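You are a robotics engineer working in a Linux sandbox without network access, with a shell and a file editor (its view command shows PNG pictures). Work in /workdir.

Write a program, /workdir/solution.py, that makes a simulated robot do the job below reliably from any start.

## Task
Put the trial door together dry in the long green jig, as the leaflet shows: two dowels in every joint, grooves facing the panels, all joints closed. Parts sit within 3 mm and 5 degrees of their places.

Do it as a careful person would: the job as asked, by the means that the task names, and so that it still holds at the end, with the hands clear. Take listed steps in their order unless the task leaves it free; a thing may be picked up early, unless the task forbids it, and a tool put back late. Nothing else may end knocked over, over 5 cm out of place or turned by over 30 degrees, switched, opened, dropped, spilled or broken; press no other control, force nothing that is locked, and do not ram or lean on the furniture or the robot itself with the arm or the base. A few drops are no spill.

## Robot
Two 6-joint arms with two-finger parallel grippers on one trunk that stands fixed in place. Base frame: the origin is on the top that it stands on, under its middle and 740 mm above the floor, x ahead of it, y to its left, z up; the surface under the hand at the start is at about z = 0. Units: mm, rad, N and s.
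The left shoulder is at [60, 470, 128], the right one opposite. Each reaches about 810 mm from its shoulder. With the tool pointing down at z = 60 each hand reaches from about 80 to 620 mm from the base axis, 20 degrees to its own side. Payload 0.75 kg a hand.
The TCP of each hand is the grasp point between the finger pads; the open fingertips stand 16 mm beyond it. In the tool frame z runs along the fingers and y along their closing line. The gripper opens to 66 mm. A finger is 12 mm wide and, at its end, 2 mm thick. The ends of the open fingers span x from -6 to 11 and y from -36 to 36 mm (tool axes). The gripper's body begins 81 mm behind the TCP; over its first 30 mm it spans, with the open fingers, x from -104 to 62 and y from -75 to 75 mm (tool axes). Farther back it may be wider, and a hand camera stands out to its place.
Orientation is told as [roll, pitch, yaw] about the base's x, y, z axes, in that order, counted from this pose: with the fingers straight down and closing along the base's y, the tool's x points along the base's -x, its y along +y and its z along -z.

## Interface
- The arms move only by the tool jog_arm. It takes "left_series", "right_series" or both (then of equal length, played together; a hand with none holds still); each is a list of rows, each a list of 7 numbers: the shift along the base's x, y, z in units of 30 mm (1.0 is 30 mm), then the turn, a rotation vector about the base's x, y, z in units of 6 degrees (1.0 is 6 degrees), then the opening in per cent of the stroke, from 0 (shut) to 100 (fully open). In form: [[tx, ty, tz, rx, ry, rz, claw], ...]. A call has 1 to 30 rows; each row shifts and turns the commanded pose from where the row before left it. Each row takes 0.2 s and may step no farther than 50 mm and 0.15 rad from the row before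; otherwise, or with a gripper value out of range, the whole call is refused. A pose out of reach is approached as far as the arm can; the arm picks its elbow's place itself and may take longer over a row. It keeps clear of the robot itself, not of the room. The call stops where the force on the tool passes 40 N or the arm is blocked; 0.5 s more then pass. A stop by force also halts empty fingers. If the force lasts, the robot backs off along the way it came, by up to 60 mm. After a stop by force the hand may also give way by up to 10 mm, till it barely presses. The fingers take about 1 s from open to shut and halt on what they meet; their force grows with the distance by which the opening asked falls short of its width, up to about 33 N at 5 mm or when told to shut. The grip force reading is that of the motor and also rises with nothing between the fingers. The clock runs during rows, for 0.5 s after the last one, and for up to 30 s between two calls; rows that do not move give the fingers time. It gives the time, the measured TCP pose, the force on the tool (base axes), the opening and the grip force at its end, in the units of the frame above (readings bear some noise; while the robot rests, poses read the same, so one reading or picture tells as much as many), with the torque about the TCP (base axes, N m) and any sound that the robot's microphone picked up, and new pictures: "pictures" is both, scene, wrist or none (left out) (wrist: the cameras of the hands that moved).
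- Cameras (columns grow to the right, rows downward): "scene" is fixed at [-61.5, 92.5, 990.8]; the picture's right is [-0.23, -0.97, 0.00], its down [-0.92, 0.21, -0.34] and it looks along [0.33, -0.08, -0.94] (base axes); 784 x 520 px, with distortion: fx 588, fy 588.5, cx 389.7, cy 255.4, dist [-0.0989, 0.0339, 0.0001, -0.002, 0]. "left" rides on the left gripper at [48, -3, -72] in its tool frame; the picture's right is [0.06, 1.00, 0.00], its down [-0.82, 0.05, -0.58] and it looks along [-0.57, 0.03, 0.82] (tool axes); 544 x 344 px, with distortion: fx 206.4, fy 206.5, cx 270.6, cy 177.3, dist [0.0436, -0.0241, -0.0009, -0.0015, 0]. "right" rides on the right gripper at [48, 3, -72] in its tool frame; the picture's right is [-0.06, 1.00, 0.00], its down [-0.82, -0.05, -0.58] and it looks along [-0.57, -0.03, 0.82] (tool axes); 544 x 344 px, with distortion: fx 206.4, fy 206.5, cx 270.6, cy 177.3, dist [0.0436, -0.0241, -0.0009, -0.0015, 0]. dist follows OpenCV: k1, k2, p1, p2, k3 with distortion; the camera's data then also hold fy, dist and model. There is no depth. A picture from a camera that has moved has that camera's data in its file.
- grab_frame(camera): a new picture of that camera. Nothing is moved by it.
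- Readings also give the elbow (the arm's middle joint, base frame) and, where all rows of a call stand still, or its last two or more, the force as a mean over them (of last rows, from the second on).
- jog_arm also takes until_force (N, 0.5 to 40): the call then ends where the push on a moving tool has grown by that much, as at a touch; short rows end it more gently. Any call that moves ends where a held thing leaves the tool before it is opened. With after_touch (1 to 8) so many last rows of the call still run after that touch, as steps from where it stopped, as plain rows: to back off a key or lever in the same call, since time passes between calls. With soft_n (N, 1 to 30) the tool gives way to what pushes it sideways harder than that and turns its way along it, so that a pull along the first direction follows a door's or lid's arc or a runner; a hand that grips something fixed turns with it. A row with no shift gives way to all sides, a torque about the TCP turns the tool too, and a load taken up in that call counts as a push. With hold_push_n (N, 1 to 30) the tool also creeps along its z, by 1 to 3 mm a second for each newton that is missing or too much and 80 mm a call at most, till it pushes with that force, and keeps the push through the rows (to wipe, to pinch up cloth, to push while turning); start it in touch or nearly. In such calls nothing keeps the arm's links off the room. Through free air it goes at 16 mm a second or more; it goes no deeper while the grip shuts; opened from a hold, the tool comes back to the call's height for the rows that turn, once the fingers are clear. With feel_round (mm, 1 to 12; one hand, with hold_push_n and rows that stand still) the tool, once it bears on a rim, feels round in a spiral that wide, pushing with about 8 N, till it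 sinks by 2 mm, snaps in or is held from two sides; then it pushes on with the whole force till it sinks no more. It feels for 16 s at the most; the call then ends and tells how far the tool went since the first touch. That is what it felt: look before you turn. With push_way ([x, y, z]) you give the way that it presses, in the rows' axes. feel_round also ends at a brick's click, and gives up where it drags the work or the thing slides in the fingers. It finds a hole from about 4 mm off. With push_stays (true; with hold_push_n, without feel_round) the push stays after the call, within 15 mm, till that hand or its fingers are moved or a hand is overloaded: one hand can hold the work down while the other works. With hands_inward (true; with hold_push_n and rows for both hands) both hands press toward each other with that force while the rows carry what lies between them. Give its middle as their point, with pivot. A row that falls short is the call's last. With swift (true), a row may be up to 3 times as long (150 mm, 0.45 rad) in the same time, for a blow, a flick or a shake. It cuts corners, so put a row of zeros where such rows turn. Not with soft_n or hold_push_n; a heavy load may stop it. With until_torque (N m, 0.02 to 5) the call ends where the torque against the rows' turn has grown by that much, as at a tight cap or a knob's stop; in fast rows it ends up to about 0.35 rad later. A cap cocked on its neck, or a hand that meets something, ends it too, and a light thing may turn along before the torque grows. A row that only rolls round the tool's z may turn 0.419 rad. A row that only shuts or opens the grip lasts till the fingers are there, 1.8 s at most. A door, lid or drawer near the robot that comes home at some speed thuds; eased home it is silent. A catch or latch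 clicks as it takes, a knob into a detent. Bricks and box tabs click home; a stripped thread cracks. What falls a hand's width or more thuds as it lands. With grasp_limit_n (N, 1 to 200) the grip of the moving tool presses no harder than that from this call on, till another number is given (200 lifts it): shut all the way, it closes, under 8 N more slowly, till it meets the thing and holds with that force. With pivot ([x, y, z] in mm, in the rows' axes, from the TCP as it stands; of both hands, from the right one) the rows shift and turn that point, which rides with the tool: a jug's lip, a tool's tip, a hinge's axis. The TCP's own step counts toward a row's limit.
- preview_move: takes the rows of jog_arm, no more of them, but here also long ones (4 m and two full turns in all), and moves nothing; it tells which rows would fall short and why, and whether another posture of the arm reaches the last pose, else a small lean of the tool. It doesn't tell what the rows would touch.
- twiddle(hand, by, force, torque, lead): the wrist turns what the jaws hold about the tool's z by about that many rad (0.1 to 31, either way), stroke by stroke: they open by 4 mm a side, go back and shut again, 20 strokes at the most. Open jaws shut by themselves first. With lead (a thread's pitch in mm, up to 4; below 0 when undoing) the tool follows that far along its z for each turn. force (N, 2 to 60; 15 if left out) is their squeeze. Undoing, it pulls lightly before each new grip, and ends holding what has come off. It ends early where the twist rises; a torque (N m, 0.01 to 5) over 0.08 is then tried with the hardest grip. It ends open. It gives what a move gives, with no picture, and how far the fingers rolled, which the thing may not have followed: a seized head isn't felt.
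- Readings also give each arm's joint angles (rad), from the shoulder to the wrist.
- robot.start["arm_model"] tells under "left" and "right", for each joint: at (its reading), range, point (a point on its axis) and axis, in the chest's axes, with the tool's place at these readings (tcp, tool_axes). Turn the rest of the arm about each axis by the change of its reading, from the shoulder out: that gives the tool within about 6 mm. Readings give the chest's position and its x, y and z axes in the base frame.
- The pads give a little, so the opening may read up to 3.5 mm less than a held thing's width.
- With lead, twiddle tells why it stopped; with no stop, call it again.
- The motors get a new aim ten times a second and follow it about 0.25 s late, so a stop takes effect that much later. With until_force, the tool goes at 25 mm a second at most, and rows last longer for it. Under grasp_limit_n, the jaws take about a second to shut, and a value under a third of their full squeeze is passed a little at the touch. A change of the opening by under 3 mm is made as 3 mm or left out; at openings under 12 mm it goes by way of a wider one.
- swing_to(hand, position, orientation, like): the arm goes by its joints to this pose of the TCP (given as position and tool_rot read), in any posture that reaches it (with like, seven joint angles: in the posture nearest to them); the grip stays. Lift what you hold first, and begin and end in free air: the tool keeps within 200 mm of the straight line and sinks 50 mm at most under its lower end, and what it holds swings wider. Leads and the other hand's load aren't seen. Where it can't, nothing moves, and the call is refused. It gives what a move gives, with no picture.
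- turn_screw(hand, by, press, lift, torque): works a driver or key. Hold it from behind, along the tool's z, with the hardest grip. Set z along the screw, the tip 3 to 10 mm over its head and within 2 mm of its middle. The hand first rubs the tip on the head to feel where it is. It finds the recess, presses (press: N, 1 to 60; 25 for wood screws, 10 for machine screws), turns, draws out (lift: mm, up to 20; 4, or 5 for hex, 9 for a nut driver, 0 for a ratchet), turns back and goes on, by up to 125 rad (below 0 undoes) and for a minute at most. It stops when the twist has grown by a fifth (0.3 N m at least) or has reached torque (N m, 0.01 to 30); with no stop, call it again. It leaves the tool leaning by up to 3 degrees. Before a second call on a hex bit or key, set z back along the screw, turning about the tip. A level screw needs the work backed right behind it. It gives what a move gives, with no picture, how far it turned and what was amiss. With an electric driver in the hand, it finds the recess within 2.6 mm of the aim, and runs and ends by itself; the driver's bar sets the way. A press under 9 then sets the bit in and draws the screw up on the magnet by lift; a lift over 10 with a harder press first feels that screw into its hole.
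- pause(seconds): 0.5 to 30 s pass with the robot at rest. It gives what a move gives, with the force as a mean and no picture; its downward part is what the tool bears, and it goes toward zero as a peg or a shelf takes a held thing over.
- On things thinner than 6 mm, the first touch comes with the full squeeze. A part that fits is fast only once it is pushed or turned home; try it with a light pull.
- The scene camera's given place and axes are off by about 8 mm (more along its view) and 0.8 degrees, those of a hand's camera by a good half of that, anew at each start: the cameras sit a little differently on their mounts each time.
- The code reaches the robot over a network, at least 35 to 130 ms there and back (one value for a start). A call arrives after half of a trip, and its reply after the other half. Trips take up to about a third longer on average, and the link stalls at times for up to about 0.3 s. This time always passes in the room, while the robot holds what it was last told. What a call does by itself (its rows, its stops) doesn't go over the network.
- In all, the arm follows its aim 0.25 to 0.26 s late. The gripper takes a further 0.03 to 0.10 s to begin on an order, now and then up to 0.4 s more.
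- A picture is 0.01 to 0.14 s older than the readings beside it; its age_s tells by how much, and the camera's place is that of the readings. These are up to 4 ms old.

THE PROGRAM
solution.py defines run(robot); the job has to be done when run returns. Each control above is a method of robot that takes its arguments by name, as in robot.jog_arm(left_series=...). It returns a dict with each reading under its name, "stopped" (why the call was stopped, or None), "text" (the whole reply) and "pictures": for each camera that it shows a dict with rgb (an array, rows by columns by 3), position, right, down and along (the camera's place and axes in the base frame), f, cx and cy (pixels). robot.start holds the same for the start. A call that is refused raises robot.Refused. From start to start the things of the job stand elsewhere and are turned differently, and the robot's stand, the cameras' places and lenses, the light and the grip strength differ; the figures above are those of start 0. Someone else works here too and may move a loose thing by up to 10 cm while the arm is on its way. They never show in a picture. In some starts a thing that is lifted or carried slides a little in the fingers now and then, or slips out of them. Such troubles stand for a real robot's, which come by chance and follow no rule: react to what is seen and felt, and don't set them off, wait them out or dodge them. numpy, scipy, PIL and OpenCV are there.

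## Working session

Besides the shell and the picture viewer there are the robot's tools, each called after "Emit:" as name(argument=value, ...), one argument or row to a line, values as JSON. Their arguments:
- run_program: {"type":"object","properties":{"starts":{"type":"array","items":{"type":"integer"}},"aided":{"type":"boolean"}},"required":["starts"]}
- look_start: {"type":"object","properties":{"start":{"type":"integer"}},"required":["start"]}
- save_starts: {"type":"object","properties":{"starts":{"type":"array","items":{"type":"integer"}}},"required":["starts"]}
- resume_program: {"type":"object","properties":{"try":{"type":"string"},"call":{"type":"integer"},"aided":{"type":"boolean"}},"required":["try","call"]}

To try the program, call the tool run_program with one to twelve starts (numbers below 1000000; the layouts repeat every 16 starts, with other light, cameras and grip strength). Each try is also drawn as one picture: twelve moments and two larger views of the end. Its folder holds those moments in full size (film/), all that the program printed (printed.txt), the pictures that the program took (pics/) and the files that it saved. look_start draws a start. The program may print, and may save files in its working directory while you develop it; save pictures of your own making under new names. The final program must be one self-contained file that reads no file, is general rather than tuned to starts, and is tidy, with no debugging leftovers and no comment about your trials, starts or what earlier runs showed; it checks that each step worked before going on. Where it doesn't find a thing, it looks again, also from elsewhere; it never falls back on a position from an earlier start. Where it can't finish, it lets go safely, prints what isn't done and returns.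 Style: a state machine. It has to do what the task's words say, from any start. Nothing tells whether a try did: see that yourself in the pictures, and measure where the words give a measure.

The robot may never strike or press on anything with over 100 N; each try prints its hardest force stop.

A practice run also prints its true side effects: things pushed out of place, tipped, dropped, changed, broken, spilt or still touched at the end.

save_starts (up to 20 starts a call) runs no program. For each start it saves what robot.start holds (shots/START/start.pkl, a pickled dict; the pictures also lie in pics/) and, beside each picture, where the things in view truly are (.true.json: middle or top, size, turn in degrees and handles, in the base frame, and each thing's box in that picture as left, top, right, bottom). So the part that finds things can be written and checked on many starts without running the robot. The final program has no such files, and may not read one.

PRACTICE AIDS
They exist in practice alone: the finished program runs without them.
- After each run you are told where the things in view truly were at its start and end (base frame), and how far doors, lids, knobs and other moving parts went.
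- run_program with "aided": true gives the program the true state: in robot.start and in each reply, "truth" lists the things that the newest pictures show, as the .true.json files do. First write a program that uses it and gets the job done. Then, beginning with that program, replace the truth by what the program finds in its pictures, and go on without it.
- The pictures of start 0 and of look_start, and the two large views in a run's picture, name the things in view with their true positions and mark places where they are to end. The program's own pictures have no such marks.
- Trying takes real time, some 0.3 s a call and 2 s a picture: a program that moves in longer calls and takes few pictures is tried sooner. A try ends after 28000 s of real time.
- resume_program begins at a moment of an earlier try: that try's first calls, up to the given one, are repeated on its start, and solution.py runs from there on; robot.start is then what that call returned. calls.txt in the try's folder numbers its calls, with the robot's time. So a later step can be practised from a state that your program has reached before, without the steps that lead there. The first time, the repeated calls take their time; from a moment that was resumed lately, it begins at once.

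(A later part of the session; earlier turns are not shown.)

```bash
cd /workdir && cat src/a_core.py src/b_shapes.py
```

```text
"""Dry assembly of the trial door: two rails, three uprights, two panels and twelve dowels.

The shapes of the parts are known; their places are found in pictures.  One Kalman filter holds
the poses of all things together with the errors of the arms' joints and of the cameras' mounts,
and every picture refines it by the edges that it shows.  A state machine works down the leaflet.
Units are mm and rad.  Poses are 4 x 4 matrices in the base frame.
"""
from itertools import product, takewhile

import cv2
import numpy as np
from numpy.linalg import inv, norm
from scipy.spatial.distance import cdist
from scipy.spatial.transform import Rotation

# ---------------------------------------------------------------------------------- geometry

X, Y, Z = np.eye(3)
DEG = np.pi / 180


def rot(vector):
    return cv2.Rodrigues(np.asarray(vector, float))[0]


def rotvec(matrix):
    return Rotation.from_matrix(matrix[:3, :3]).as_rotvec()


def pose(position=(0, 0, 0), rotation=np.eye(3)):
    T = np.eye(4)
    T[:3, :3], T[:3, 3] = rotation, position
    return T


def turn(vector, about=(0, 0, 0)):
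    return pose(about - rot(vector) @ about, rot(vector))


def apply(T, points):
    return points @ T[:3, :3].T + T[:3, 3]


def adjoint(T):
    """Takes a small shift and turn from T's own axes into those that T is given in."""
    A = np.kron(np.eye(2), T[:3, :3])
    A[:3, 3:] = np.cross(T[:3, 3], T[:3, :3].T).T
    return A


def difference(goal, now):
    """The shift and the turn, in base axes, that lead from one pose to another."""
    return np.r_[goal[:3, 3] - now[:3, 3], rotvec(goal[:3, :3] @ now[:3, :3].T)]


def span(a, b):
    """How far apart two poses are, a turn being counted by the way that the wrist goes."""
    cosine = ((a[:3, :3] * b[:3, :3]).sum() - 1) / 2
    return max(norm(a[:3, 3] - b[:3, 3]), 220 * np.arccos(np.clip(cosine, -1, 1)))


def blend(start, end, share):
    d = difference(end, start) * share
    return pose(start[:3, 3] + d[:3], rot(d[3:]) @ start[:3, :3])


def unit(v):
    return v / (norm(v, axis=-1, keepdims=True) + 1e-12)


def box_distance(points, half):
    """How far points lie outside a box round the origin; below zero inside it."""
    outside = np.abs(points) - half
    return norm(np.maximum(outside, 0), axis=-1) + np.minimum(outside.max(-1), 0)


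def raised(T, height):
    return pose(height * Z) @ T


HALF_TURN = turn(Z * np.pi)

# -------------------------------------------------------------------------------- kinematics

SIDE = {"left": 1, "right": -1}
OTHER = {"left": "right", "right": "left"}
TOOL_DOWN = np.diag([-1.0, 1.0, -1.0])
UPPER_ARM, FOREARM, HAND = np.array([60.0, 0, 300]), 300.0, 199.7


def shoulder(hand):
    return np.array([60.0, 470 * SIDE[hand], 128])


def forward(hand, q):
    """The tool's pose, and for each of the six joints the twist of its axis (as columns)."""
    roll = -SIDE[hand] * Z
    links = (0 * Z, UPPER_ARM, FOREARM * Z, 0 * Z, 0 * Z, HAND * Z)
    point, R, points, axes = shoulder(hand), np.eye(3), [], []
    for axis, angle, link in zip((roll, Y, Y, roll, Y, roll), q, links):
        points.append(point)
        axes.append(R @ axis)
        R = R @ rot(axis * angle)
        point = point + R @ link
    return pose(point, R), np.c_[np.cross(points, axes), axes].T


def inverse(hand, T):
    """Joint angles for a tool pose, elbow up; the arm is stretched toward what it cannot reach."""
    sign, upper = -SIDE[hand], norm(UPPER_ARM)
    wrist = T[:3, 3] - HAND * T[:3, 2] - shoulder(hand)
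    bend = np.arccos(np.clip((wrist @ wrist - upper**2 - FOREARM**2) / (2 * upper * FOREARM), -1, 1))
    waist = np.arctan2(wrist[1], wrist[0])
    lean = np.arctan2(norm(wrist[:2]), wrist[2])
    lean -= np.arctan2(FOREARM * np.sin(bend), upper + FOREARM * np.cos(bend))
    crank = np.arctan2(UPPER_ARM[0], UPPER_ARM[2])
    R = (rot(Z * waist) @ rot(Y * (lean + bend))).T @ T[:3, :3]
    return np.array([sign * waist, lean - crank, bend + crank, sign * np.arctan2(R[1, 2], R[0, 2]),
                     np.arccos(np.clip(R[2, 2], -1, 1)), sign * np.arctan2(R[2, 1], -R[2, 0])])


def elbow(hand, q):
    return shoulder(hand) + rot(-SIDE[hand] * Z * q[0]) @ rot(Y * q[1]) @ UPPER_ARM


def comfortable(hand, q, spare=0.0):
    """Whether a posture has so many degrees of travel to spare, and its elbow keeps off the wall on the left."""
    low, high = np.array([(26, -120, 15, -165), (150, 120, 121, 165)])
    within = (q[2:] / DEG > low + spare) & (q[2:] / DEG < high - spare)
    return within.all() and elbow(hand, q)[1] < 502


def read_pose(reply, hand):
    tilt = Rotation.from_euler("xyz", reply[hand + "_tool_rot"]).as_matrix()
    return pose(reply[hand + "_position"], tilt @ TOOL_DOWN)


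def read_posture(reply, hand):
    """The joint readings, refined by the finer reading of the tool's pose."""
    q = np.delete(reply[hand + "_joint angles"], 2)
    tool, axes = forward(hand, q)
    weight = np.repeat([1 / 150, 2.0], 3)
    J = adjoint(pose(-tool[:3, 3])) @ axes * weight[:, None]
    return q + np.linalg.solve(J.T @ J + np.eye(6), J.T @ (weight * difference(read_pose(reply, hand), tool)))


def pointing(heading, tilt=0.0):
    """The tool's axes when its camera looks toward a heading and the fingers are tilted that way too."""
    return rot(Z * heading * DEG) @ rot(-Y * tilt * DEG) @ TOOL_DOWN


# ------------------------------------------------------------------------------------ shapes
# A shape's origin is the middle of its underside: x is through the door, y along it and z up.

THICK, WIDE, GROOVE_DEEP = 12.0, 42.0, 5.0
RAIL_LONG, RAIL_HIGH, UPRIGHT_LONG = 346.0, 42.0, 180.0
PANEL_THICK, PANEL_WIDE, PANEL_HIGH = 5.0, 118.0, 188.0
DOWEL_THICK, DOWEL_LONG = 6.0, 35.0
JOINTS, HOLES = (152.0, 0.0, -152.0), (10.0, -10.0)
RAIL_BORE, UPRIGHT_BORE = 15.0, 20.0
JIG_PLATE, JIG_FLOOR, JIG_TOP = 9.0, 12.0, 36.0
RACK_TOP, RACK_FLOOR, RACK_PITCH = 20.0, 8.0, 28.0

BENCH, WOOD, GREEN, WHITE, GREY, SAGE, HOLE, BEECH, VAGUE, BACKDROP = range(10)
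COLOURS = np.array([(165, 125, 95), (195, 142, 80), (110, 150, 115), (240, 232, 222), (160, 152, 145),
                    (145, 170, 130), (40, 30, 20), (230, 190, 140), (0, 0, 0), (165, 125, 95)], float)


def box(paint, x, y, z):
    """Each extent is a pair of limits, or one number for a half width about zero."""
    return np.array([np.sort(e) if np.ndim(e) else (-e, e) for e in (x, y, z)], float).T, paint


def hole(y, z):
    return y, z - 0.05, z + 0.05, DOWEL_THICK / 2, HOLE


class Shape:
    """Boxes and upright cylinders (y, bottom, top, radius, paint), with points along their edges."""

    def __init__(self, paint, boxes=(), pegs=()):
        self.paint, self.boxes, self.pegs = paint, list(boxes), list(pegs)
        limits = [b for b, _ in boxes] + [box(0, r, (y - r, y + r), (a, b))[0] for y, a, b, r, _ in pegs]
        self.limits = np.array([np.min(limits, (0, 1)), np.max(limits, (0, 1))])
        self.size = self.limits[1] - self.limits[0]
        self.footprint = np.ptp([b for b, p in boxes if p == paint] or limits, (0, 1))[:2]
        self.corners = np.stack(np.meshgrid(*self.limits.T), -1).reshape(-1, 3)
        points, ways = [], []
        for (low, high), _ in boxes:
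            for axis in range(3):
                count = int((high - low)[axis] / 1.5)
                for u, v in ((0, 0), (0, 1), (1, 0), (1, 1)):
                    share = np.c_[(np.arange(count) + 0.5) / max(count, 1), np.full((count, 2), (u, v))]
                    points.append(low + np.roll(share, axis, 1) * (high - low))
                    ways.append(np.tile(np.eye(3)[axis], (count, 1)))
        ring = np.array([rot(Z * a) @ X for a in np.arange(24) * 15 * DEG])
        for y, _, top, radius, colour in pegs:
            if colour == HOLE:
                points.append(ring * radius + (0, y, top))
                ways.append(np.cross(Z, ring))
        self.points = np.vstack(points + [np.zeros((0, 3))])
        self.ways = np.vstack(ways + [np.zeros((0, 3))])

    def edges(self, eye):
        """Points on the edges and their directions; a dowel's outline depends on the eye's place."""
        points, ways = [self.points], [self.ways]
        for y, bottom, top, radius, colour in self.pegs:
            if colour == HOLE:
                continue
            toward = (eye - y * Y) * (1, 1, 0)
            half = np.arccos(min(radius / norm(toward), 1))
            heights = np.arange(bottom + 1, top - 0.5, 0.7)[:, None]
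            for angle in (half, -half):
                points.append(y * Y + rot(Z * angle) @ unit(toward) * radius * 1.001 + heights * Z)
                ways.append(np.tile(Z, (len(heights), 1)))
            ring = np.array([rot(Z * a) @ unit(toward) for a in np.linspace(-1.2, 1.2, 9)])
            for level, sign in ((top, -1), (top, 1), (bottom, 1)):
                points.append(sign * ring * radius + (0, y, level))
                ways.append(np.cross(Z, ring))
        return np.vstack(points), np.vstack(ways)

    def cast(self, eye, rays):
        """For each ray: how far along it the shape is hit, the paint there and the face's axis."""
        slope = 1 / np.where(np.abs(rays) < 1e-9, 1e-9, rays)
        depth, paint, face = np.full(len(rays), np.inf), np.zeros(len(rays), int), np.zeros(len(rays), int)

        def slabs(limits, rows):
            a, b = (limits[0] - eye) * slope[rows], (limits[1] - eye) * slope[rows]
            return np.minimum(a, b), np.maximum(a, b)

        def enter(near, far, colour):
            first = near.max(1)
            hit = (first < far.min(1)) & (first > 0) & (first < depth[rows])
            depth[rows[hit]], paint[rows[hit]], face[rows[hit]] = first[hit], colour, near.argmax(1)[hit]

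        near, far = slabs(self.limits, slice(None))
        rows = np.flatnonzero(np.maximum(near.max(1), 0) < far.min(1))
        if len(rows):
            for limits, colour in self.boxes:
                enter(*slabs(limits, rows), colour)
            for y, bottom, top, radius, colour in self.pegs:
                near, far = slabs(np.array([bottom * Z, top * Z]), rows)
                flat, off = rays[rows, :2], eye[:2] - (0, y)
                a, b = (flat**2).sum(1) + 1e-12, flat @ off
                root = np.sqrt(np.maximum(b * b - a * (off @ off - radius**2), 0))
                near[:, :2], far[:, :2] = ((-b - root) / a)[:, None], ((-b + root) / a)[:, None]
                enter(near, far, colour)
        return depth, paint, face


def rail_shape(groove_up):
    half, floor = RAIL_LONG / 2, RAIL_HIGH - GROOVE_DEEP
    cheeks = [box(WHITE, (3 * s, 6 * s), half, (0, RAIL_HIGH)) for s in (1, -1)]
    if not groove_up:
        return Shape(WHITE, cheeks + [box(WHITE, 3, half, (GROOVE_DEEP, RAIL_HIGH))])
    return Shape(WHITE, cheeks + [box(GREY, 3, half, (0, floor))],
                 [hole(y + dy, floor) for y in JOINTS for dy in HOLES])


def upright_shape(grooves):
    """A muntin has two grooves; a stile has one, on its +y side."""
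    half = WIDE / 2
    core = (-half + GROOVE_DEEP * (grooves == 2), half - GROOVE_DEEP)
    cheeks = [box(WHITE, (3 * s, 6 * s), half, (0, UPRIGHT_LONG)) for s in (1, -1)]
    return Shape(WHITE, cheeks + [box(WHITE, 3, core, (0, UPRIGHT_LONG))],
                 [hole(y, UPRIGHT_LONG) for y in HOLES])


JIG = Shape(GREEN, [box(GREEN, 20.2, 200.2, (JIG_PLATE, JIG_TOP)), box(WOOD, 39.5, 200.2, (0, JIG_PLATE))]
            + [box(VAGUE, x, y, (JIG_TOP, JIG_TOP + 0.1))
               for x, y in ((8.3, 175), (20, (174, 177.5)), (20, (-174, -177.5)))])
RACK = Shape(WOOD, [box(WOOD, 12, 175.5, (0, RACK_TOP))])
FULL_RACK = Shape(WOOD, RACK.boxes, [(RACK_PITCH * (i - 5.5), RACK_TOP, RACK_FLOOR + DOWEL_LONG - 0.7, DOWEL_THICK / 2,
                                      BEECH) for i in range(12)])
LOWER_RAIL, UPPER_RAIL = rail_shape(True), rail_shape(False)
STILE, MUNTIN = upright_shape(1), upright_shape(2)
ANY_UPRIGHT = Shape(WHITE, [box(WHITE, THICK / 2, WIDE / 2, (0, UPRIGHT_LONG))], STILE.pegs)
PANEL = Shape(SAGE, [box(SAGE, PANEL_THICK / 2, PANEL_WIDE / 2, (0, PANEL_HIGH))])
DOWEL = Shape(BEECH, pegs=[(0, 0.7, DOWEL_LONG - 0.7, DOWEL_THICK / 2, BEECH)])

# The outline of the finger on the +y side as its camera sees it, from the pad's plane, in tool axes.
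FINGER = np.array([(15.5, 14.6, -20), (8.2, 0.7, 16), (8.2, 0, 16), (-2, 0, 16), (-13.2, 3.1, -20)])
FINGERTIP = np.array([3.0, 0, 16])


def finger_outline(sign, opening):
    return (FINGER + Y * opening / 2) * (1, sign, 1)


# Rows of balls (centre and radius) that cover a finger and the rest of the hand, in tool axes.
FINGER_BALLS = np.vstack([np.linspace(*row) for row in (
    ((1, 1.5, 13.5, 3), (-12, 13, -45, 11), 10), ((5, 1.5, 13.5, 3), (14, 13, -45, 11), 10),
    ((1, 9, -25, 8), (1, 14, -70, 13), 4), ((-12, 14, -65, 13), (14, 14, -65, 13), 2))])
HAND_BALLS = np.vstack([np.linspace(*row) for row in (
    ((-10, -65, -92, 13), (-10, 65, -92, 13), 9), ((10, -65, -92, 13), (10, 65, -92, 13), 9),
    ((53, 0, -81, 15), (25, 0, -100, 12), 3), ((-30, 0, -125, 34), (-80, 0, -128, 34), 3),
    ((0, 0, -125, 38), (0, 0, -HAND, 38), 4))])


def arm_balls(hand, q, opening):
    """Balls in the base frame that cover an arm."""
    tool, middle = forward(hand, q)[0], elbow(hand, q)
    finger = FINGER_BALLS + (0, opening / 2, 0, 0)
    balls = np.vstack([finger, finger * (1, -1, 1, 1), HAND_BALLS])
    balls[:, :3] = apply(tool, balls[:, :3])
    return np.vstack([balls, np.linspace(balls[-1], (*middle, 42), 9),
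                      np.linspace((*middle, 50), (*shoulder(hand), 60), 6)])
```

```bash
cd /workdir && cat src/c_vision.py src/d_find.py
```

```text
# ------------------------------------------------------------------------------------ vision

ALL_ROUND = unit(np.mgrid[-1:2, -1:2, -1:2].reshape(3, -1).T)


def tone(rgb):
    """Brightness and two colour contrasts, as logarithms: light and colour cast only shift them."""
    mix = np.float32([[0.2, 1.5, 0], [0.2, -1.5, 1.5], [0.2, 0, -1.5]])
    return np.log(np.asarray(rgb, np.float32) + 12) @ mix


def sample(image, spots):
    """The image's values at a two-dimensional array of pixel places."""
    return cv2.remap(image, spots.astype(np.float32), None, cv2.INTER_LINEAR, borderMode=cv2.BORDER_REPLICATE)


def rise(change, steps):
    """The part of changes in tone that goes the expected way; where none is expected, any way counts."""
    return np.where(steps.any(-1), (change * steps).sum(-1), norm(change, axis=-1))


class Picture:
    """A camera's picture, with the arms' postures and openings at that time."""

    def __init__(self, camera, data, reply):
        self.rgb, self.hand = np.ascontiguousarray(data["rgb"]), camera if camera in SIDE else None
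        self.q = {hand: read_posture(reply, hand) for hand in SIDE}
        self.opening = {hand: reply[hand + "_grip_width"] for hand in SIDE}
        self.focal = np.array([data["f"], data.get("fy", data["f"])])
        self.centre = np.array([data["cx"], data["cy"]])
        self.dist = np.array(data.get("dist", np.zeros(5)), float)
        axes = np.array([data["right"], data["down"], data["along"]]).T
        self.told = pose(data["position"], Rotation.from_matrix(axes).as_matrix())
        self.sharp = cv2.GaussianBlur(self.rgb.astype(np.float32), (0, 0), 0.6)
        self.tones = {blur: tone(cv2.GaussianBlur(self.sharp, (0, 0), blur)) for blur in (1, 2)}
        self.free = None

    def cover(self, image, hulls):
        """Fills in the outlines of convex sets of points that are given in the camera's axes."""
        for hull in hulls:
            points = hull[hull[:, 2] > 10]
            if len(points):
                cv2.fillConvexPoly(image, cv2.convexHull(np.int32(np.round(self.pixels(points)))), 1)
        return image

    def shows(self, spots):
        u, v = np.moveaxis(np.round(spots).astype(int), -1, 0)
        return self.free[np.clip(v, 0, self.free.shape[0] - 1), np.clip(u, 0, self.free.shape[1] - 1)]

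    def pixels(self, points):
        """Where points that are given in the camera's axes appear."""
        x, y = np.moveaxis(points[..., :2] / np.maximum(points[..., 2:], 1e-3), -1, 0)
        k1, k2, p1, p2, k3 = self.dist
        r2 = np.minimum(x * x + y * y, 2.9)
        scale = 1 + r2 * (k1 + r2 * (k2 + r2 * k3)) + 2 * np.clip(p1 * y + p2 * x, -0.05, 0.05)
        return np.stack([x * scale + p2 * r2, y * scale + p1 * r2], -1) * self.focal + self.centre

    def rays(self, spots):
        matrix = np.diag([*self.focal, 1.0])
        matrix[:2, 2] = self.centre
        flat = cv2.undistortPointsIter(spots.reshape(-1, 1, 2), matrix, self.dist, None, None, (3, 25, 1e-3))
        return np.c_[flat[:, 0], np.ones(len(flat))]

    def contrast(self, spots, normals, steps, blur):
        """How well edges at these places (one row for each guess) show the expected steps in tone."""
        reach = normals * (blur + 0.5)
        change = sample(self.tones[blur], spots + reach) - sample(self.tones[blur], spots - reach)
        return np.where(self.shows(spots), np.tanh(rise(change, steps) / 0.25), 0.15).mean(-1)

    def find_edges(self, spots, normals, steps, reach):
        """For each spot: how far along its normal the expected edge lies, and whether there is one."""
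        offsets = np.arange(-np.ceil(reach) - 1.5, np.ceil(reach) + 1.6, 0.5)
        line = spots[:, None] + normals[:, None] * offsets[:, None]
        along = normals[:, None, ::-1] * (1, -1)
        profile = sum(sample(self.sharp, line + along * k) for k in (-0.8, 0, 0.8)) / 3
        tones = tone(profile)
        step = rise(tones[:, 5:-1] - tones[:, 1:-5], steps[:, None])
        slope = norm(profile[:, 3:-1] - profile[:, 1:-3], axis=2)
        before, here, after = slope[:, :-2], slope[:, 1:-1], slope[:, 2:]
        peak = (here >= before) & (here > after) & (here > 5) & (step > 0.04)
        score = peak * np.minimum(step, 0.25) * np.exp(-0.5 * (offsets[3:-3] / reach) ** 2)
        best = np.arange(len(spots)), score.argmax(1)
        fine = (before - after)[best] / np.minimum((before - 2 * here + after)[best], -1e-6)
        return offsets[3:-3][best[1]] + 0.25 * np.clip(fine, -1, 1), score[best] > 0


class Unknown:
    """Six numbers of the filter's state: a pose, corrected in its own axes, or six joint errors."""

    def __init__(self, value, first):
        self.value, self.rows = value, slice(first, first + 6)

    def corrected(self, change):
        d = change[self.rows]
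        return self.value + d if self.value.ndim == 1 else self.value @ pose(d[:3], rot(d[3:]))


class Body:
    """A thing of the job.  Its place is given in the axes of its bearer: a hand, a body or None for the bench."""

    def __init__(self, shape, place, bearer):
        self.shape, self.place, self.bearer = shape, place, bearer
        self.veiled = 0.0  # a holder may hide it up to this height


class World:
    """What is known of the things, of the arms' errors and of the cameras' mounts."""

    OFFSET = np.array([1.2, 1.2, 1.2, 3, 3, 3]) * DEG
    DRIFT = np.array([0.06, 0.06, 0.06, 0.1, 0.1, 0.1]) * DEG
    JITTER = np.array([0.035, 0.035, 0.04, 0.06, 0.06, 0.06]) * DEG

    def __init__(self, scene, mounts, postures):
        self.unknowns, self.cov, self.bodies = [], np.zeros((0, 0)), []
        self.random = np.random.default_rng(0)
        self.q = dict(postures)
        self.scene = self.unknown(scene, [8, 8, 14] + [DEG] * 3)
        self.mount = {h: self.unknown(mounts[h], [4, 4, 6] + [0.3 * DEG] * 3) for h in SIDE}
        self.errors = {h: [self.unknown(np.zeros(6), spread) for spread in (self.OFFSET, self.DRIFT, self.JITTER)]
                       for h in SIDE}

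    def unknown(self, value, spread):
        self.unknowns.append(Unknown(value, len(self.cov)))
        self.cov = np.pad(self.cov, (0, 6))
        self.cov[-6:, -6:] = np.diag(np.square(spread))
        return self.unknowns[-1]

    def add(self, shape, place, spread, bearer=None):
        self.bodies.append(Body(shape, self.unknown(place, spread), bearer))
        return self.bodies[-1]

    def state(self):
        return {u: u.value for u in self.unknowns}, self.cov.copy(), dict(self.q), list(self.bodies)

    def restore(self, state):
        values, cov, q, bodies = state
        self.unknowns, self.cov, self.q, self.bodies = list(values), cov.copy(), dict(q), list(bodies)
        for unknown, value in values.items():
            unknown.value = value

    def fade(self, unknown, keep, added):
        self.cov[unknown.rows] *= np.reshape(keep, (-1, 1))
        self.cov[:, unknown.rows] *= keep
        self.cov[unknown.rows, unknown.rows] += added

    def moved(self, hand, q):
        """Takes a new posture of an arm; its small errors change with the way it has gone."""
        if np.array_equal(q, self.q[hand]):
            return
        _, drift, jitter = self.errors[hand]
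        change = np.abs(q - self.q[hand])
        for error, spread, keep in ((drift, self.DRIFT, np.exp(-norm(change) / 0.5 - change / 0.05)),
                                    (jitter, self.JITTER, np.exp(-change / 0.001))):
            error.value = error.value * keep
            self.fade(error, keep, np.diag(spread**2 * (1 - keep**2)))
        self.q[hand] = q

    def loosen(self, body, spread, about=(0, 0, 0), keep=1.0):
        """Allows that a body has shifted and turned, in its own axes, about a point of it."""
        A = adjoint(pose(about))
        self.fade(body.place, keep, A @ np.diag(np.square(spread)) @ A.T)

    def put(self, body, bearer, place, spread, about=(0, 0, 0)):
        """Hands a body over to a new bearer, in whose axes the place is given."""
        body.bearer, body.place.value, body.veiled = bearer, place, 0.0
        self.loosen(body, spread, about, keep=0.0)

    def turn_about(self, body):
        """Gives a body the axes of its twin that is turned half round."""
        body.place.value = body.place.value @ HALF_TURN
        self.fade(body.place, np.array([-1.0, -1, 1, -1, -1, 1]), 0.0)

    def joint_error(self, hand):
        return sum(error.value for error in self.errors[hand])

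    def tool(self, hand):
        return forward(hand, self.q[hand] + self.joint_error(hand))[0]

    def place(self, body):
        """The pose of a body or of any other bearer in the base frame."""
        if isinstance(body, Body):
            return self.place(body.bearer) @ body.place.value
        return self.tool(body) if body else np.eye(4)

    def chain(self, bearer, unknown):
        """A pose in the base frame, and its twist for a change of each number of the state."""
        T, A = np.eye(4), np.zeros((6, len(self.cov)))
        if isinstance(bearer, Body):
            T, A = self.chain(bearer.bearer, bearer.place)
        elif bearer:
            T, axes = forward(bearer, self.q[bearer] + self.joint_error(bearer))
            for error in self.errors[bearer]:
                A[:, error.rows] = axes
        T = T @ unknown.value
        A[:, unknown.rows] = adjoint(T)
        return T, A

    def camera(self, picture):
        for hand in SIDE:
            self.moved(hand, picture.q[hand])
        return self.chain(picture.hand, self.mount.get(picture.hand, self.scene))

    def mask(self, picture):
        """Marks the pixels that the robot does not cover."""
        robot, view = np.zeros(picture.rgb.shape[:2], np.uint8), inv(self.camera(picture)[0])
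        for hand, opening in picture.opening.items():
            if hand != picture.hand:
                balls = arm_balls(hand, self.q[hand] + self.joint_error(hand), opening)[:, None]
                picture.cover(robot, apply(view, balls[..., :3]) + balls[..., 3:] * ALL_ROUND)
                continue
            for sign in (1, -1):
                line = picture.pixels(apply(inv(self.mount[hand].value), finger_outline(sign, opening)))
                base, low = line[0] - (0, 6), line[-1] + 3 * (line[-1] - line[-2])
                outline = [base + (sign * 600, 0), base, *line, low, low + (sign * 600, 0)]
                cv2.fillPoly(robot, [np.int32(np.round(outline))], 1)
        robot[[0, -1]] = robot[:, [0, -1]] = 1
        picture.free = cv2.dilate(robot, cv2.getStructuringElement(cv2.MORPH_ELLIPSE, (7, 7))) == 0
        return picture

    def view(self, picture, body):
        """A body's pose in the camera's axes, and its twist in its own axes for each number of the state."""
        (camera, by_camera), (place, by_place) = self.camera(picture), self.chain(body.bearer, body.place)
        return inv(camera) @ place, adjoint(inv(place)) @ (by_place - by_camera)

    def cast(self, eye, rays):
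        """Depth, paint and unsigned normal of what the rays hit."""
        depth = np.where(rays[:, 2] < -1e-3, (eye[2] + 5) / np.maximum(-rays[:, 2], 1e-3), 1e6)
        x, y, _ = (eye + rays * depth[:, None]).T
        paint = np.where((x > 0) & (x < 490) & (np.abs(y) < 480), BENCH, BACKDROP)
        normal = np.tile(Z, (len(rays), 1))
        for body in self.bodies:
            T = self.place(body)
            far, colour, face = body.shape.cast(apply(inv(T), eye), rays @ T[:3, :3])
            hit = far < depth
            depth[hit], paint[hit] = far[hit], colour[hit]
            normal[hit] = 0.3 if body.shape is DOWEL else np.abs(T[:3, face[hit]].T)
        return depth, paint, normal

    def outline(self, picture, body):
        """The points on a body's edges that should show well, with their normals and steps in tone.

        The step is zero where it cannot be foreseen: at a dowel, before the backdrop, between two upright faces.
        """
        camera, view = self.camera(picture)[0], self.view(picture, body)[0]
        points, ways = body.shape.edges(inv(view)[:3, 3])
        seen = apply(view, points)
        spots = picture.pixels(seen)
        along = picture.pixels(apply(view, points + 0.2 * ways)) - spots
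        normals = unit(along)[:, ::-1] * (1, -1)
        rows = np.flatnonzero((seen[:, 2] > 20) & (norm(seen[:, :2], axis=1) < 1.5 * seen[:, 2])
                              & picture.shows(spots))
        rows = rows[self.cast(camera[:3, 3], seen[rows] @ camera[:3, :3].T)[0] > 1 - 0.3 / seen[rows, 2]]
        cells = np.c_[np.round(spots[rows] / (1.5 if body.shape is DOWEL else 2.5)), np.round(ways[rows])]
        rows = rows[np.unique(cells, axis=0, return_index=True)[1]]
        if not len(rows):
            return points[rows], normals[rows], np.zeros((0, 3))
        beside = spots[rows] + normals[rows] * np.array([-2.2, -0.3, 0.3, 2.2])[:, None, None]
        _, paint, facing = self.cast(camera[:3, 3], picture.rays(beside) @ camera[:3, :3].T)
        looks = np.c_[tone(COLOURS[paint] * (0.55 + 0.45 * facing[:, 2:])), 0.15 * facing[:, :2]]
        paint, changes = paint.reshape(4, -1), np.diff(looks.reshape(4, -1, 5), axis=0)
        before, size, after = norm(changes, axis=2)
        good = (size > 0.12) & (np.maximum(before, after) < 0.6 * size) & (paint != VAGUE).all(0)
        good &= apply(camera, seen[rows])[:, 2] > body.veiled + 3
        steps = changes[1, :, :3]
        foreseen = (norm(steps, axis=1) > 0.12) & ~np.isin(paint[1:3], (BACKDROP, BEECH)).any(0)
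        foreseen &= (paint[1:3] != SAGE).all(0) | (paint[1:3] == BENCH).any(0)
        return points[rows[good]], normals[rows[good]], (unit(steps) * foreseen[:, None])[good]

    @staticmethod
    def flow(picture, view, points):
        """Where a body's points appear, and how that changes with a twist of the body."""
        spots = picture.pixels(apply(view, points))
        moved = np.stack([points + 0.01 * e for e in np.eye(3)] + [points + np.cross(1e-4 * e, points)
                                                                   for e in np.eye(3)])
        change = (picture.pixels(apply(view, moved)) - spots) / np.repeat([0.01, 1e-4], 3)[:, None, None]
        return spots, np.moveaxis(change, 0, -1)

    def search(self, picture, spots, flow, normals, steps, cov):
        """The twist, among those that the filter allows, that lays the outline best on the picture."""
        rows = self.random.permutation(len(spots))[:400]
        spots, flow, normals, steps = spots[rows], flow[rows], normals[rows], steps[rows]
        root = np.linalg.cholesky(cov + 1e-14 * np.eye(6))
        flow = np.float32(flow @ root).reshape(-1, 6).T
        guesses = self.random.normal(size=(2500, 6)) * self.random.uniform(0.2, 1.5, (2500, 1))
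        for blur in (2, 2, 2, 1, 1, 1):
            moved = np.float32(spots) + (np.float32(guesses) @ flow).reshape(len(guesses), -1, 2)
            score = picture.contrast(moved, np.float32(normals), steps, blur) - 0.004 * (guesses**2).sum(1)
            best = guesses[np.argsort(-score)[:20]]
            scatter = self.random.normal(size=(300, 20)) @ (best - best.mean(0)) / 8
            guesses = np.vstack([best, best[self.random.integers(0, 6, 300)] + scatter])
        return root @ best[0]

    def observe(self, picture, body, need=0.5):
        """Fits a body to a picture.  Tells the share of its outline that was found, and the outline's size.

        The filter takes the fit only if that share is as large as needed.
        """
        view, A = self.view(picture, body)
        start = [Unknown(u.value, u.rows.start) for u in self.unknowns]
        gain, shift = self.cov @ A.T, np.zeros(6)
        cov = A @ gain
        points, normals, steps = self.outline(picture, body)
        if len(points) < 8:
            return 0.0, 0
        slack = adjoint(pose(points.mean(0))) * np.repeat([0.1, 0.001], 3)
        cov += slack @ slack.T
        spots, flow = self.flow(picture, view, points)
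        doubt = np.sqrt(np.percentile(np.einsum("nik,kl,nil->n", flow, cov, flow), 80))

        def settle(twist):
            change = gain @ np.linalg.solve(cov, twist)
            for unknown, was in zip(self.unknowns, start):
                unknown.value = was.corrected(change)

        if doubt > 1.3:
            shift = self.search(picture, spots, flow, normals, steps, cov)
        for reach in (3, 2, 1.5):
            if doubt > 1.3 and reach != 2:
                settle(shift)
                points, normals, steps = self.outline(picture, body)
                if len(points) < 8:
                    settle(0 * shift)
                    return 0.0, 0
            spots, flow = self.flow(picture, view @ pose(shift[:3], rot(shift[3:])), points)
            offset, found = picture.find_edges(spots, normals, steps, reach)
            J = np.einsum("ni,nik->nk", normals, flow)
            target = offset + J @ shift
            for _ in range(6):
                weight = found / (1 + ((target - J @ shift) / (0.3 * reach)) ** 2) / 0.8**2
                information = J.T @ (J * weight[:, None])
                shift = np.linalg.solve(information + inv(cov), J.T @ (weight * target))
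        share = np.mean(found & (np.abs(target - J @ shift) < 0.8))
        settle(shift * (share >= need))
        if share >= need:
            self.cov -= gain @ np.linalg.solve(np.eye(6) + information @ cov, information) @ gain.T
            self.cov = (self.cov + self.cov.T) / 2
        return share, len(points)

    def see_fingers(self, picture):
        """Finds how a camera sits on its hand from the outline of the open fingers."""
        mount, share = self.mount[picture.hand], np.linspace(0.15, 0.85, 12)[:, None]
        points, ways, signs = [], [], []
        for sign in (1, -1):
            back, ridge, front, rear, low = finger_outline(sign, picture.opening[picture.hand])
            for a, b in (((back + ridge) / 2, ridge), (front, rear), (rear, (rear + low) / 2)):
                points.append(a + share * (b - a))
                ways.append(np.tile(sign * unit(b - a), (len(share), 1)))
        points, ways = np.vstack(points), np.vstack(ways)
        view, A = inv(mount.value), -adjoint(mount.value)
        gain = self.cov[:, mount.rows] @ A.T
        cov = A @ gain[mount.rows] + np.diag(np.repeat([0.1, 0.002], 3) ** 2)
        spots, flow = self.flow(picture, view, points)
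        normals = unit(picture.pixels(apply(view, points + ways)) - spots)[:, ::-1] * (-1, 1)
        steps = np.tile(np.float32([1, 0, 0]), (len(points), 1))
        picture.free = np.ones(picture.rgb.shape[:2], bool)
        shift = self.search(picture, spots, flow, normals, steps, cov)
        for reach in (3, 2, 1.5):
            spots, flow = self.flow(picture, view @ pose(shift[:3], rot(shift[3:])), points)
            offset, found = picture.find_edges(spots, normals, steps, reach)
            J = np.einsum("ni,nik->nk", normals, flow)
            target = offset + J @ shift
            for _ in range(6):
                weight = found / (1 + ((target - J @ shift) / (0.3 * reach)) ** 2) / 0.8**2
                information = J.T @ (J * weight[:, None])
                shift = np.linalg.solve(information + inv(cov), J.T @ (weight * target))
        share = np.mean(found & (np.abs(target - J @ shift) < 0.8))
        if share >= 0.6:
            change = gain @ np.linalg.solve(cov, shift)
            for unknown in self.unknowns:
                unknown.value = unknown.corrected(change)
            self.cov -= gain @ np.linalg.solve(np.eye(6) + information @ cov, information) @ gain.T
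        return share


# ---------------------------------------------------------------------------- finding things

CELL = 3.0
BENCH_GRID = np.stack(np.meshgrid(np.arange(30, 660, CELL), np.arange(-500, 500, CELL), 0, indexing="ij"), -1)[:, :, 0]
UNSURE = (4, 4, 3, 0.01, 0.01, 0.04)


def paint_map(world, picture, paint):
    """How much each pixel has the colour of a paint, judged against the colour of the bench."""
    spots = picture.pixels(apply(inv(world.camera(picture)[0]), BENCH_GRID[:150:5, ::5]))
    shown = picture.shows(spots)
    if shown.sum() < 20:
        return None
    colour = (picture.tones[1] - np.median(sample(picture.tones[1], spots)[shown], 0))[..., 1:]
    wanted = (tone(COLOURS[paint]) - tone(COLOURS[BENCH]))[1:]
    strength = np.clip(colour @ wanted / (wanted @ wanted) * 2.5 - 0.4, 0, 1)
    return np.float32(strength * np.clip((unit(colour) @ unit(wanted) - 0.86) / 0.08, 0, 1))


def footprints(world, pictures, paint, size, heights, count):
    """The likeliest places on the bench for a block of this paint and size that fills these heights."""
    total, views = np.zeros((2,) + BENCH_GRID.shape[:2], np.float32)
    for picture in pictures:
        view, painted = inv(world.camera(picture)[0]), paint_map(world, picture, paint)
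        if painted is None:
            continue
        known = picture.cover(0 * painted, [apply(view @ world.place(b), b.shape.corners) for b in world.bodies])
        for height in heights:
            spots = picture.pixels(apply(view, BENCH_GRID + height * Z))
            shown = picture.shows(spots) * (1 - sample(known, spots))
            total += shown * np.log(0.1 + sample(painted, spots))
            views += shown
    filled = np.exp((total + 0.3 * np.log(0.3)) / (views + 0.3))
    reach = int((norm(size) / 2 + 18) / CELL)
    around = np.moveaxis(np.mgrid[-reach:reach + 1, -reach:reach + 1], 0, -1) * CELL
    best, angles = np.zeros((2,) + filled.shape)
    for angle in np.arange(0, np.pi, 2 * CELL / max(size)):
        outside = (np.abs(around @ rot(Z * angle)[:2, :2]) - np.divide(size, 2)).max(-1)
        inner, ring = np.clip(0.5 - outside / CELL, 0, 1), (outside > 3) & (outside < 15)
        score = cv2.filter2D(filled, -1, np.float32(inner / inner.sum() - ring / ring.sum()))
        angles[score > best] = angle
        best = np.maximum(best, score)
    places = []
    while len(places) < count and best.max() > 0.08:
        cell = np.unravel_index(best.argmax(), best.shape)
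        places.append(pose(BENCH_GRID[cell], rot(Z * angles[cell])))
        best[(np.abs(apply(inv(places[-1]), BENCH_GRID)[..., :2]) < np.divide(size, 2) + 15).all(-1)] = 0
    return places


def find_standing(world, pictures, shape, count, foot=0.0, veiled=0.0, spread=UNSURE):
    """Adds up to so many things of a shape to the world, those that the pictures bear out best."""
    def fit(place):
        body = world.add(shape, place @ pose(foot * Z), spread)
        body.veiled = veiled
        best_first = sorted(pictures, key=lambda picture: -len(world.outline(picture, body)[0]))
        shares, counts = np.array([world.observe(picture, body) for picture in best_first]).T
        return body, (2 * shares - 1) @ counts

    heights, before, scores = np.linspace(max(veiled, 0.4 * shape.size[2]), foot + shape.size[2] - 3, 3), world.state(), []
    places = footprints(world, pictures, shape.paint, shape.footprint, heights, count + 3)
    for place in places:
        scores.append(fit(place)[1])
        world.restore(before)
    log('find', shape.size, [(p[:2, 3], int(x)) for p, x in zip(places, scores)])
    return [fit(places[i])[0] for i in np.argsort(scores)[::-1][:count] if scores[i] > 8]


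def shade(world, pictures, body, points, beside):
    """How bright points of a body are against those to either side of them, in the view where they are darkest."""
    ratios = [1.0]
    for picture, slip in product(pictures, (-0.3, 0, 0.3)):
        camera = world.camera(picture)[0]
        seen = apply(world.view(picture, body)[0], np.array(points) + np.outer(slip + np.array([0, 1, -1]), beside)[:, None])
        spots = picture.pixels(seen)
        clear = world.cast(camera[:3, 3], seen[0] @ camera[:3, :3].T)[0] > 1 - 8 / seen[0, :, 2]
        clear &= picture.shows(spots).all(0) & (norm(spots[1] - spots[2], axis=1) > 4)
        if clear.sum() >= 2:
            light = sample(picture.sharp, spots)[:, clear].mean((1, 2)) + 5
            ratios.append(light[0] / light[1:].min())
    return min(ratios)
```

```bash
cd /workdir && cat src/e_motion.py
```

```text
# ------------------------------------------------------------------------------------ motion

class Trouble(Exception):
    """A step did not go as it should."""


class Stopped(Trouble):
    """The robot ended a move by itself."""


# What stands fixed round the station, as poses and half sizes: the camera's post, the walls on the left
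# and behind the bench, and the two leaflets as far forward as they may lean.
FIXTURES = [(pose((0, 0, 400)), (25, 25, 400)), (pose((300, 700, 400)), (900, 90, 900)),
            (pose((760, 0, 400)), (90, 1200, 900))]
FIXTURES += [(pose((465, y, 0), rot(Y * 31 * DEG)) @ pose((50, 0, 150)), (50, 290, 150)) for y in (40, -780)]
LEVERS = np.array([450, 450, 350, 220, 220, 180])  # about how far the hand goes as each joint turns


def joint_line(start, end, step):
    return list(np.linspace(start, end, int(norm((end - start) * LEVERS) / step) + 2)[1:])


class Space:
    """The room that an arm and its load have among the things and beside the other arm."""

    def __init__(self, rig, hand, floor=36.0, ignore=(), other_poses=(), opening=None):
        world, other = rig.world, OTHER[hand]
        self.hand, self.floor, self.opening = hand, floor, opening or max(rig.width(hand), rig.arms[hand].opening)
        boxes = FIXTURES + [(world.place(b) @ pose(b.shape.limits.mean(0)), b.shape.size / 2)
                            for b in world.bodies if b.bearer != hand and b not in ignore]
        self.frames, self.halves = inv([T for T, _ in boxes]), np.array([half for _, half in boxes])
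        self.other = np.vstack([arm_balls(other, inverse(other, T), rig.width(other))
                                for T in other_poses or [world.tool(other)]])
        self.load = np.zeros((0, 4))
        for body in world.bodies:
            if body.bearer == hand:
                radius, (low, high) = body.shape.size[0] / 2, body.shape.limits
                grid = [np.linspace(a + radius, b - radius, 1 + int((b - a) / 18)) for a, b in zip(low, high)]
                centres = apply(body.place.value, np.stack(np.meshgrid(*grid), -1).reshape(-1, 3))
                self.load = np.c_[centres, np.full(len(centres), radius)]

    def gaps(self, T, spare=0.0):
        """The arm's gap to each obstacle at a pose of the tool; the last is far below zero if it is out of reach."""
        q = inverse(self.hand, T)
        balls = np.vstack([arm_balls(self.hand, q, self.opening), np.c_[apply(T, self.load[:, :3]), self.load[:, 3]]])
        centres, radii = balls[:, :3], balls[:, 3]
        local = centres @ self.frames[:, :3, :3].transpose(0, 2, 1) + self.frames[:, None, :3, 3]
        things = box_distance(local, self.halves[:, None])
        arm = (cdist(centres, self.other[:, :3]) - self.other[:, 3]).min(1) - 10
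        gaps = (np.vstack([things, arm, centres[:, 2] - self.floor]) - radii).min(1)
        return np.append(gaps, 1000 if comfortable(self.hand, q, spare) else -1000)

    def room(self, T, spare=0.0):
        return self.gaps(T, spare).min()

    def route(self, start, goal, margin=18.0):
        """Waypoints of a short way that keeps a margin, which may shrink toward what is near the way's ends."""
        random, ends = np.random.default_rng(0), [(T, self.gaps(T)) for T in (start, goal)]

        def free(q):
            T, wanted = forward(self.hand, q)[0], margin
            for end, gaps in ends:
                way = span(T, end)
                wanted = np.minimum(wanted, np.r_[gaps[:-1] - 2 + 0.08 * way, gaps[-1] if way < 50 else margin])
            return np.allclose(inverse(self.hand, T), q) and (self.gaps(T) >= wanted).all()

        def grow(tree, aim):
            branch = min(tree, key=lambda path: norm((path[-1] - aim) * LEVERS))
            steps = list(takewhile(free, joint_line(branch[-1], aim, 12)))
            tree += [branch + steps[:count] for count in (len(steps) // 2, len(steps)) if count]
            return branch + steps

        roots = np.array([inverse(self.hand, T) for T in (start, goal)])
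        trees, aim, paths = [[[root]] for root in roots], roots[1], [None, None]
        for attempt in range(1500):
            first = attempt % 2
            paths[first] = grow(trees[first], aim)
            paths[1 - first] = grow(trees[1 - first], paths[first][-1])
            if np.allclose(paths[0][-1], paths[1][-1]):
                break
            share = np.clip(random.uniform(-0.5, 1.5), 0, 1)
            aim = (1 - share, share) @ roots + random.normal(0, random.choice((25, 60, 150)), 6) / LEVERS
        else:
            raise Trouble("there is no free way")
        way = paths[0] + paths[1][-2::-1]
        for _ in range(80 * bool(attempt)):
            a, b = sorted(random.choice(len(way), 2, replace=False))
            shortcut = joint_line(way[a], way[b], 12)
            if len(shortcut) < b - a and all(map(free, random.permutation(shortcut))):
                way[a + 1:b + 1] = shortcut
        return [forward(self.hand, q)[0] for q in way[:0:-2][::-1]]


class Arm:
    """The commanded state of an arm, and the dead band that friction gives each of its joints."""

    GIVE = DEG / np.array([3e3, 4e3, 8e3, 1.2e3, 1.5e3, 1e3])  # of each joint, for a torque of 1 N mm
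    SCATTER = DEG * np.array([0.08, 0.15, 0.2, 0.08, 0.1, 0.12])  # of where each joint stops

    def __init__(self, hand, reply):
        self.hand, self.aim, self.opening = hand, read_pose(reply, hand), 66.0
        self.aim_known = False
        self.strain = np.zeros(6)  # the part of the joints' command that makes the tool push
        self.lead_up = np.array([0.14, 0.1, 0.2, 0.16, 0.2, 0.16]) * DEG
        self.lead_down = np.array([-0.14, -1.95, -0.9, -0.16, -0.28, -0.16]) * DEG

    def restart(self, aim, known):
        self.aim, self.aim_known, self.strain = aim, known, np.zeros(6)

    def lead(self, q, ways):
        """By how much the command has to lead joints that move in these directions."""
        lifting = -1.7 * DEG * (np.sin(q[1] + 0.2) - 0.5) * np.eye(6)[1]
        return np.where(ways > 0, self.lead_up + 0.3 * lifting, self.lead_down + lifting)

    def learn(self, q, travel):
        miss = np.clip(inverse(self.hand, self.aim) - q - self.lead(q, travel), -0.6 * DEG, 0.6 * DEG)
        miss *= np.abs(travel) > 0.15 * DEG
        self.lead_up += miss * np.where(travel > 0, 0.3, 0.12)
        self.lead_down += miss * np.where(travel > 0, 0.12, 0.3)

    def rows(self, aims):
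        rows = []
        for aim in aims:
            step = difference(aim, self.aim) / np.repeat([30, 6 * DEG], 3)
            rows.append([*map(float, step), float(np.clip(self.opening / 0.66, 0, 100))])
            self.aim = aim
        return rows


class Rig:
    """The robot, moved in true poses: its errors, as far as the world knows them, are allowed for."""

    def __init__(self, robot):
        self.robot, self.reply = robot, robot.start
        self.arms = {h: Arm(h, self.reply) for h in SIDE}
        told = {name: Picture(name, data, self.reply).told for name, data in self.reply["pictures"].items()}
        self.world = World(told["scene"], {h: inv(read_pose(self.reply, h)) @ told[h] for h in SIDE},
                           {h: read_posture(self.reply, h) for h in SIDE})

    def take(self, reply):
        self.reply = reply
        for hand in SIDE:
            self.world.moved(hand, read_posture(reply, hand))

    def width(self, hand):
        return self.reply[hand + "_grip_width"]

    def force(self, hand):
        return np.array(self.reply.get(hand + "_mean force", self.reply[hand + "_ft_force"]))

    def picture(self, camera):
        data = self.robot.grab_frame(camera=camera)["pictures"][camera]
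        return self.world.mask(Picture(camera, data, self.reply))

    def play(self, aims, **options):
        """Sends commanded poses, one for each row.  Tells whether the call was cut short."""
        count = max(map(len, aims.values()))
        for first in range(0, count, 30):
            series = {h + "_series": self.arms[h].rows((a + a[-1:] * count)[first:min(first + 30, count)])
                      for h, a in aims.items()}
            self.take(self.robot.jog_arm(**series, **options))
            if self.reply["stopped"] or "out of reach" in self.reply["text"]:
                for hand in aims:
                    self.arms[hand].restart(read_pose(self.reply, hand), known=False)
                return True
        return False

    def swing(self, hand, goal):
        """Goes to a pose in free air by the joints, which leaves the commanded pose exactly known."""
        aim = forward(hand, inverse(hand, goal) - self.world.joint_error(hand))[0]
        angles = Rotation.from_matrix(aim[:3, :3] @ TOOL_DOWN).as_euler("xyz")
        like = np.insert(inverse(hand, aim), 2, 0)
        self.take(self.robot.swing_to(hand=hand, position=aim[:3, 3].tolist(), orientation=angles.tolist(),
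                                      like=like.tolist()))
        self.arms[hand].restart(aim, known=True)

    def plan(self, hand, waypoints, step, push, sway):
        """Commanded poses for straight lines through true poses, and each joint's last stretch of travel."""
        arm, here, error = self.arms[hand], self.world.tool(hand), self.world.joint_error(hand)
        q, command = self.world.q[hand].copy(), inverse(hand, arm.aim) - arm.strain
        commands, travel = [], np.zeros(6)
        for goal in waypoints:
            count = int(span(goal, here) / step) + 1
            for share in np.arange(1, count + 1) / count:
                change = inverse(hand, blend(here, goal, share)) - error - q
                moves = np.abs(change) > np.where(change * travel > 0, 0.0, 0.04 * DEG)
                travel = np.where(moves, change + travel * (change * travel > 0), travel)
                q += change * moves
                command = np.where(moves, q + arm.lead(q, change), command)
                commands.append(command)
            here = goal
        axes, tip = forward(hand, q + error)[1], apply(here, FINGERTIP)
        give = arm.GIVE[:, None] * axes.T @ np.vstack([np.eye(3), np.cross(tip, np.eye(3)).T])
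        commands += commands[-1:] * int(np.abs(give @ push - arm.strain).max() / DEG)
        commands = list(commands + np.linspace(arm.strain, give @ push, len(commands) + 1)[1:])
        arm.strain = give @ push
        if any(sway):
            commands += commands[-1:] * (16 - len(commands))
            k = np.arange(1, len(commands) + 1)[:, None]
            swell = np.minimum(np.minimum(k, k[::-1] - 1) / 6, 1)
            commands = commands + swell * np.c_[np.cos(1.2 * k), np.sin(1.2 * k)] * sway @ give.T[:2]
        return [forward(hand, command)[0] for command in commands], travel

    def move(self, paths, step=24.0, push=None, sway=(0, 0)):
        """Moves one hand or both.

        With a push (N, base axes) the tool is in touch and presses that way.  A sway (N, along x
        and y) rocks it on the way, which frees a wedged part and lets an edge find its groove.
        """
        plans = {hand: self.plan(hand, path, step, 0 * Z if push is None else push, sway)
                 for hand, path in paths.items()}
        if self.play({hand: aims + aims[-1:] for hand, (aims, _) in plans.items()}):
            raise Stopped("a move was cut short")
        for hand, (_, travel) in plans.items():
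            if push is None:
                self.arms[hand].learn(self.world.q[hand], travel)

    def travel(self, hand, goal):
        """Goes to a pose by a way that is clear of everything known."""
        if not self.arms[hand].aim_known:
            self.swing(hand, self.world.tool(hand))
        self.go(hand, *Space(self, hand).route(self.world.tool(hand), goal))

    def go(self, hand, *waypoints, **options):
        self.move({hand: waypoints}, **options)

    def nudge(self, hand, goal, point, limits, **options):
        """A fine move by only those joints that are worth their scatter, judged at a point that rides with the tool."""
        q = self.world.q[hand] + self.world.joint_error(hand)
        tool, axes = forward(hand, q)
        wanted = np.r_[difference(goal @ pose(point), tool @ pose(point)) / limits, np.zeros(6)]
        effects = np.r_[adjoint(pose(-apply(tool, point))) @ axes / np.reshape(limits, (6, 1)), np.eye(6) / (6 * DEG)]
        choices = []
        for used in product((0, 1), repeat=6):
            change = np.linalg.lstsq(effects * used, wanted, rcond=1e-9)[0]
            choices.append((norm(effects @ change - wanted)**2 + norm(effects * used * Arm.SCATTER)**2, change))
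        self.go(hand, forward(hand, q + min(choices, key=lambda choice: choice[0])[1])[0], step=4, **options)

    def jaws(self, hand, opening, **options):
        self.arms[hand].opening = opening
        self.play({hand: [self.arms[hand].aim] * 3}, **options)
```

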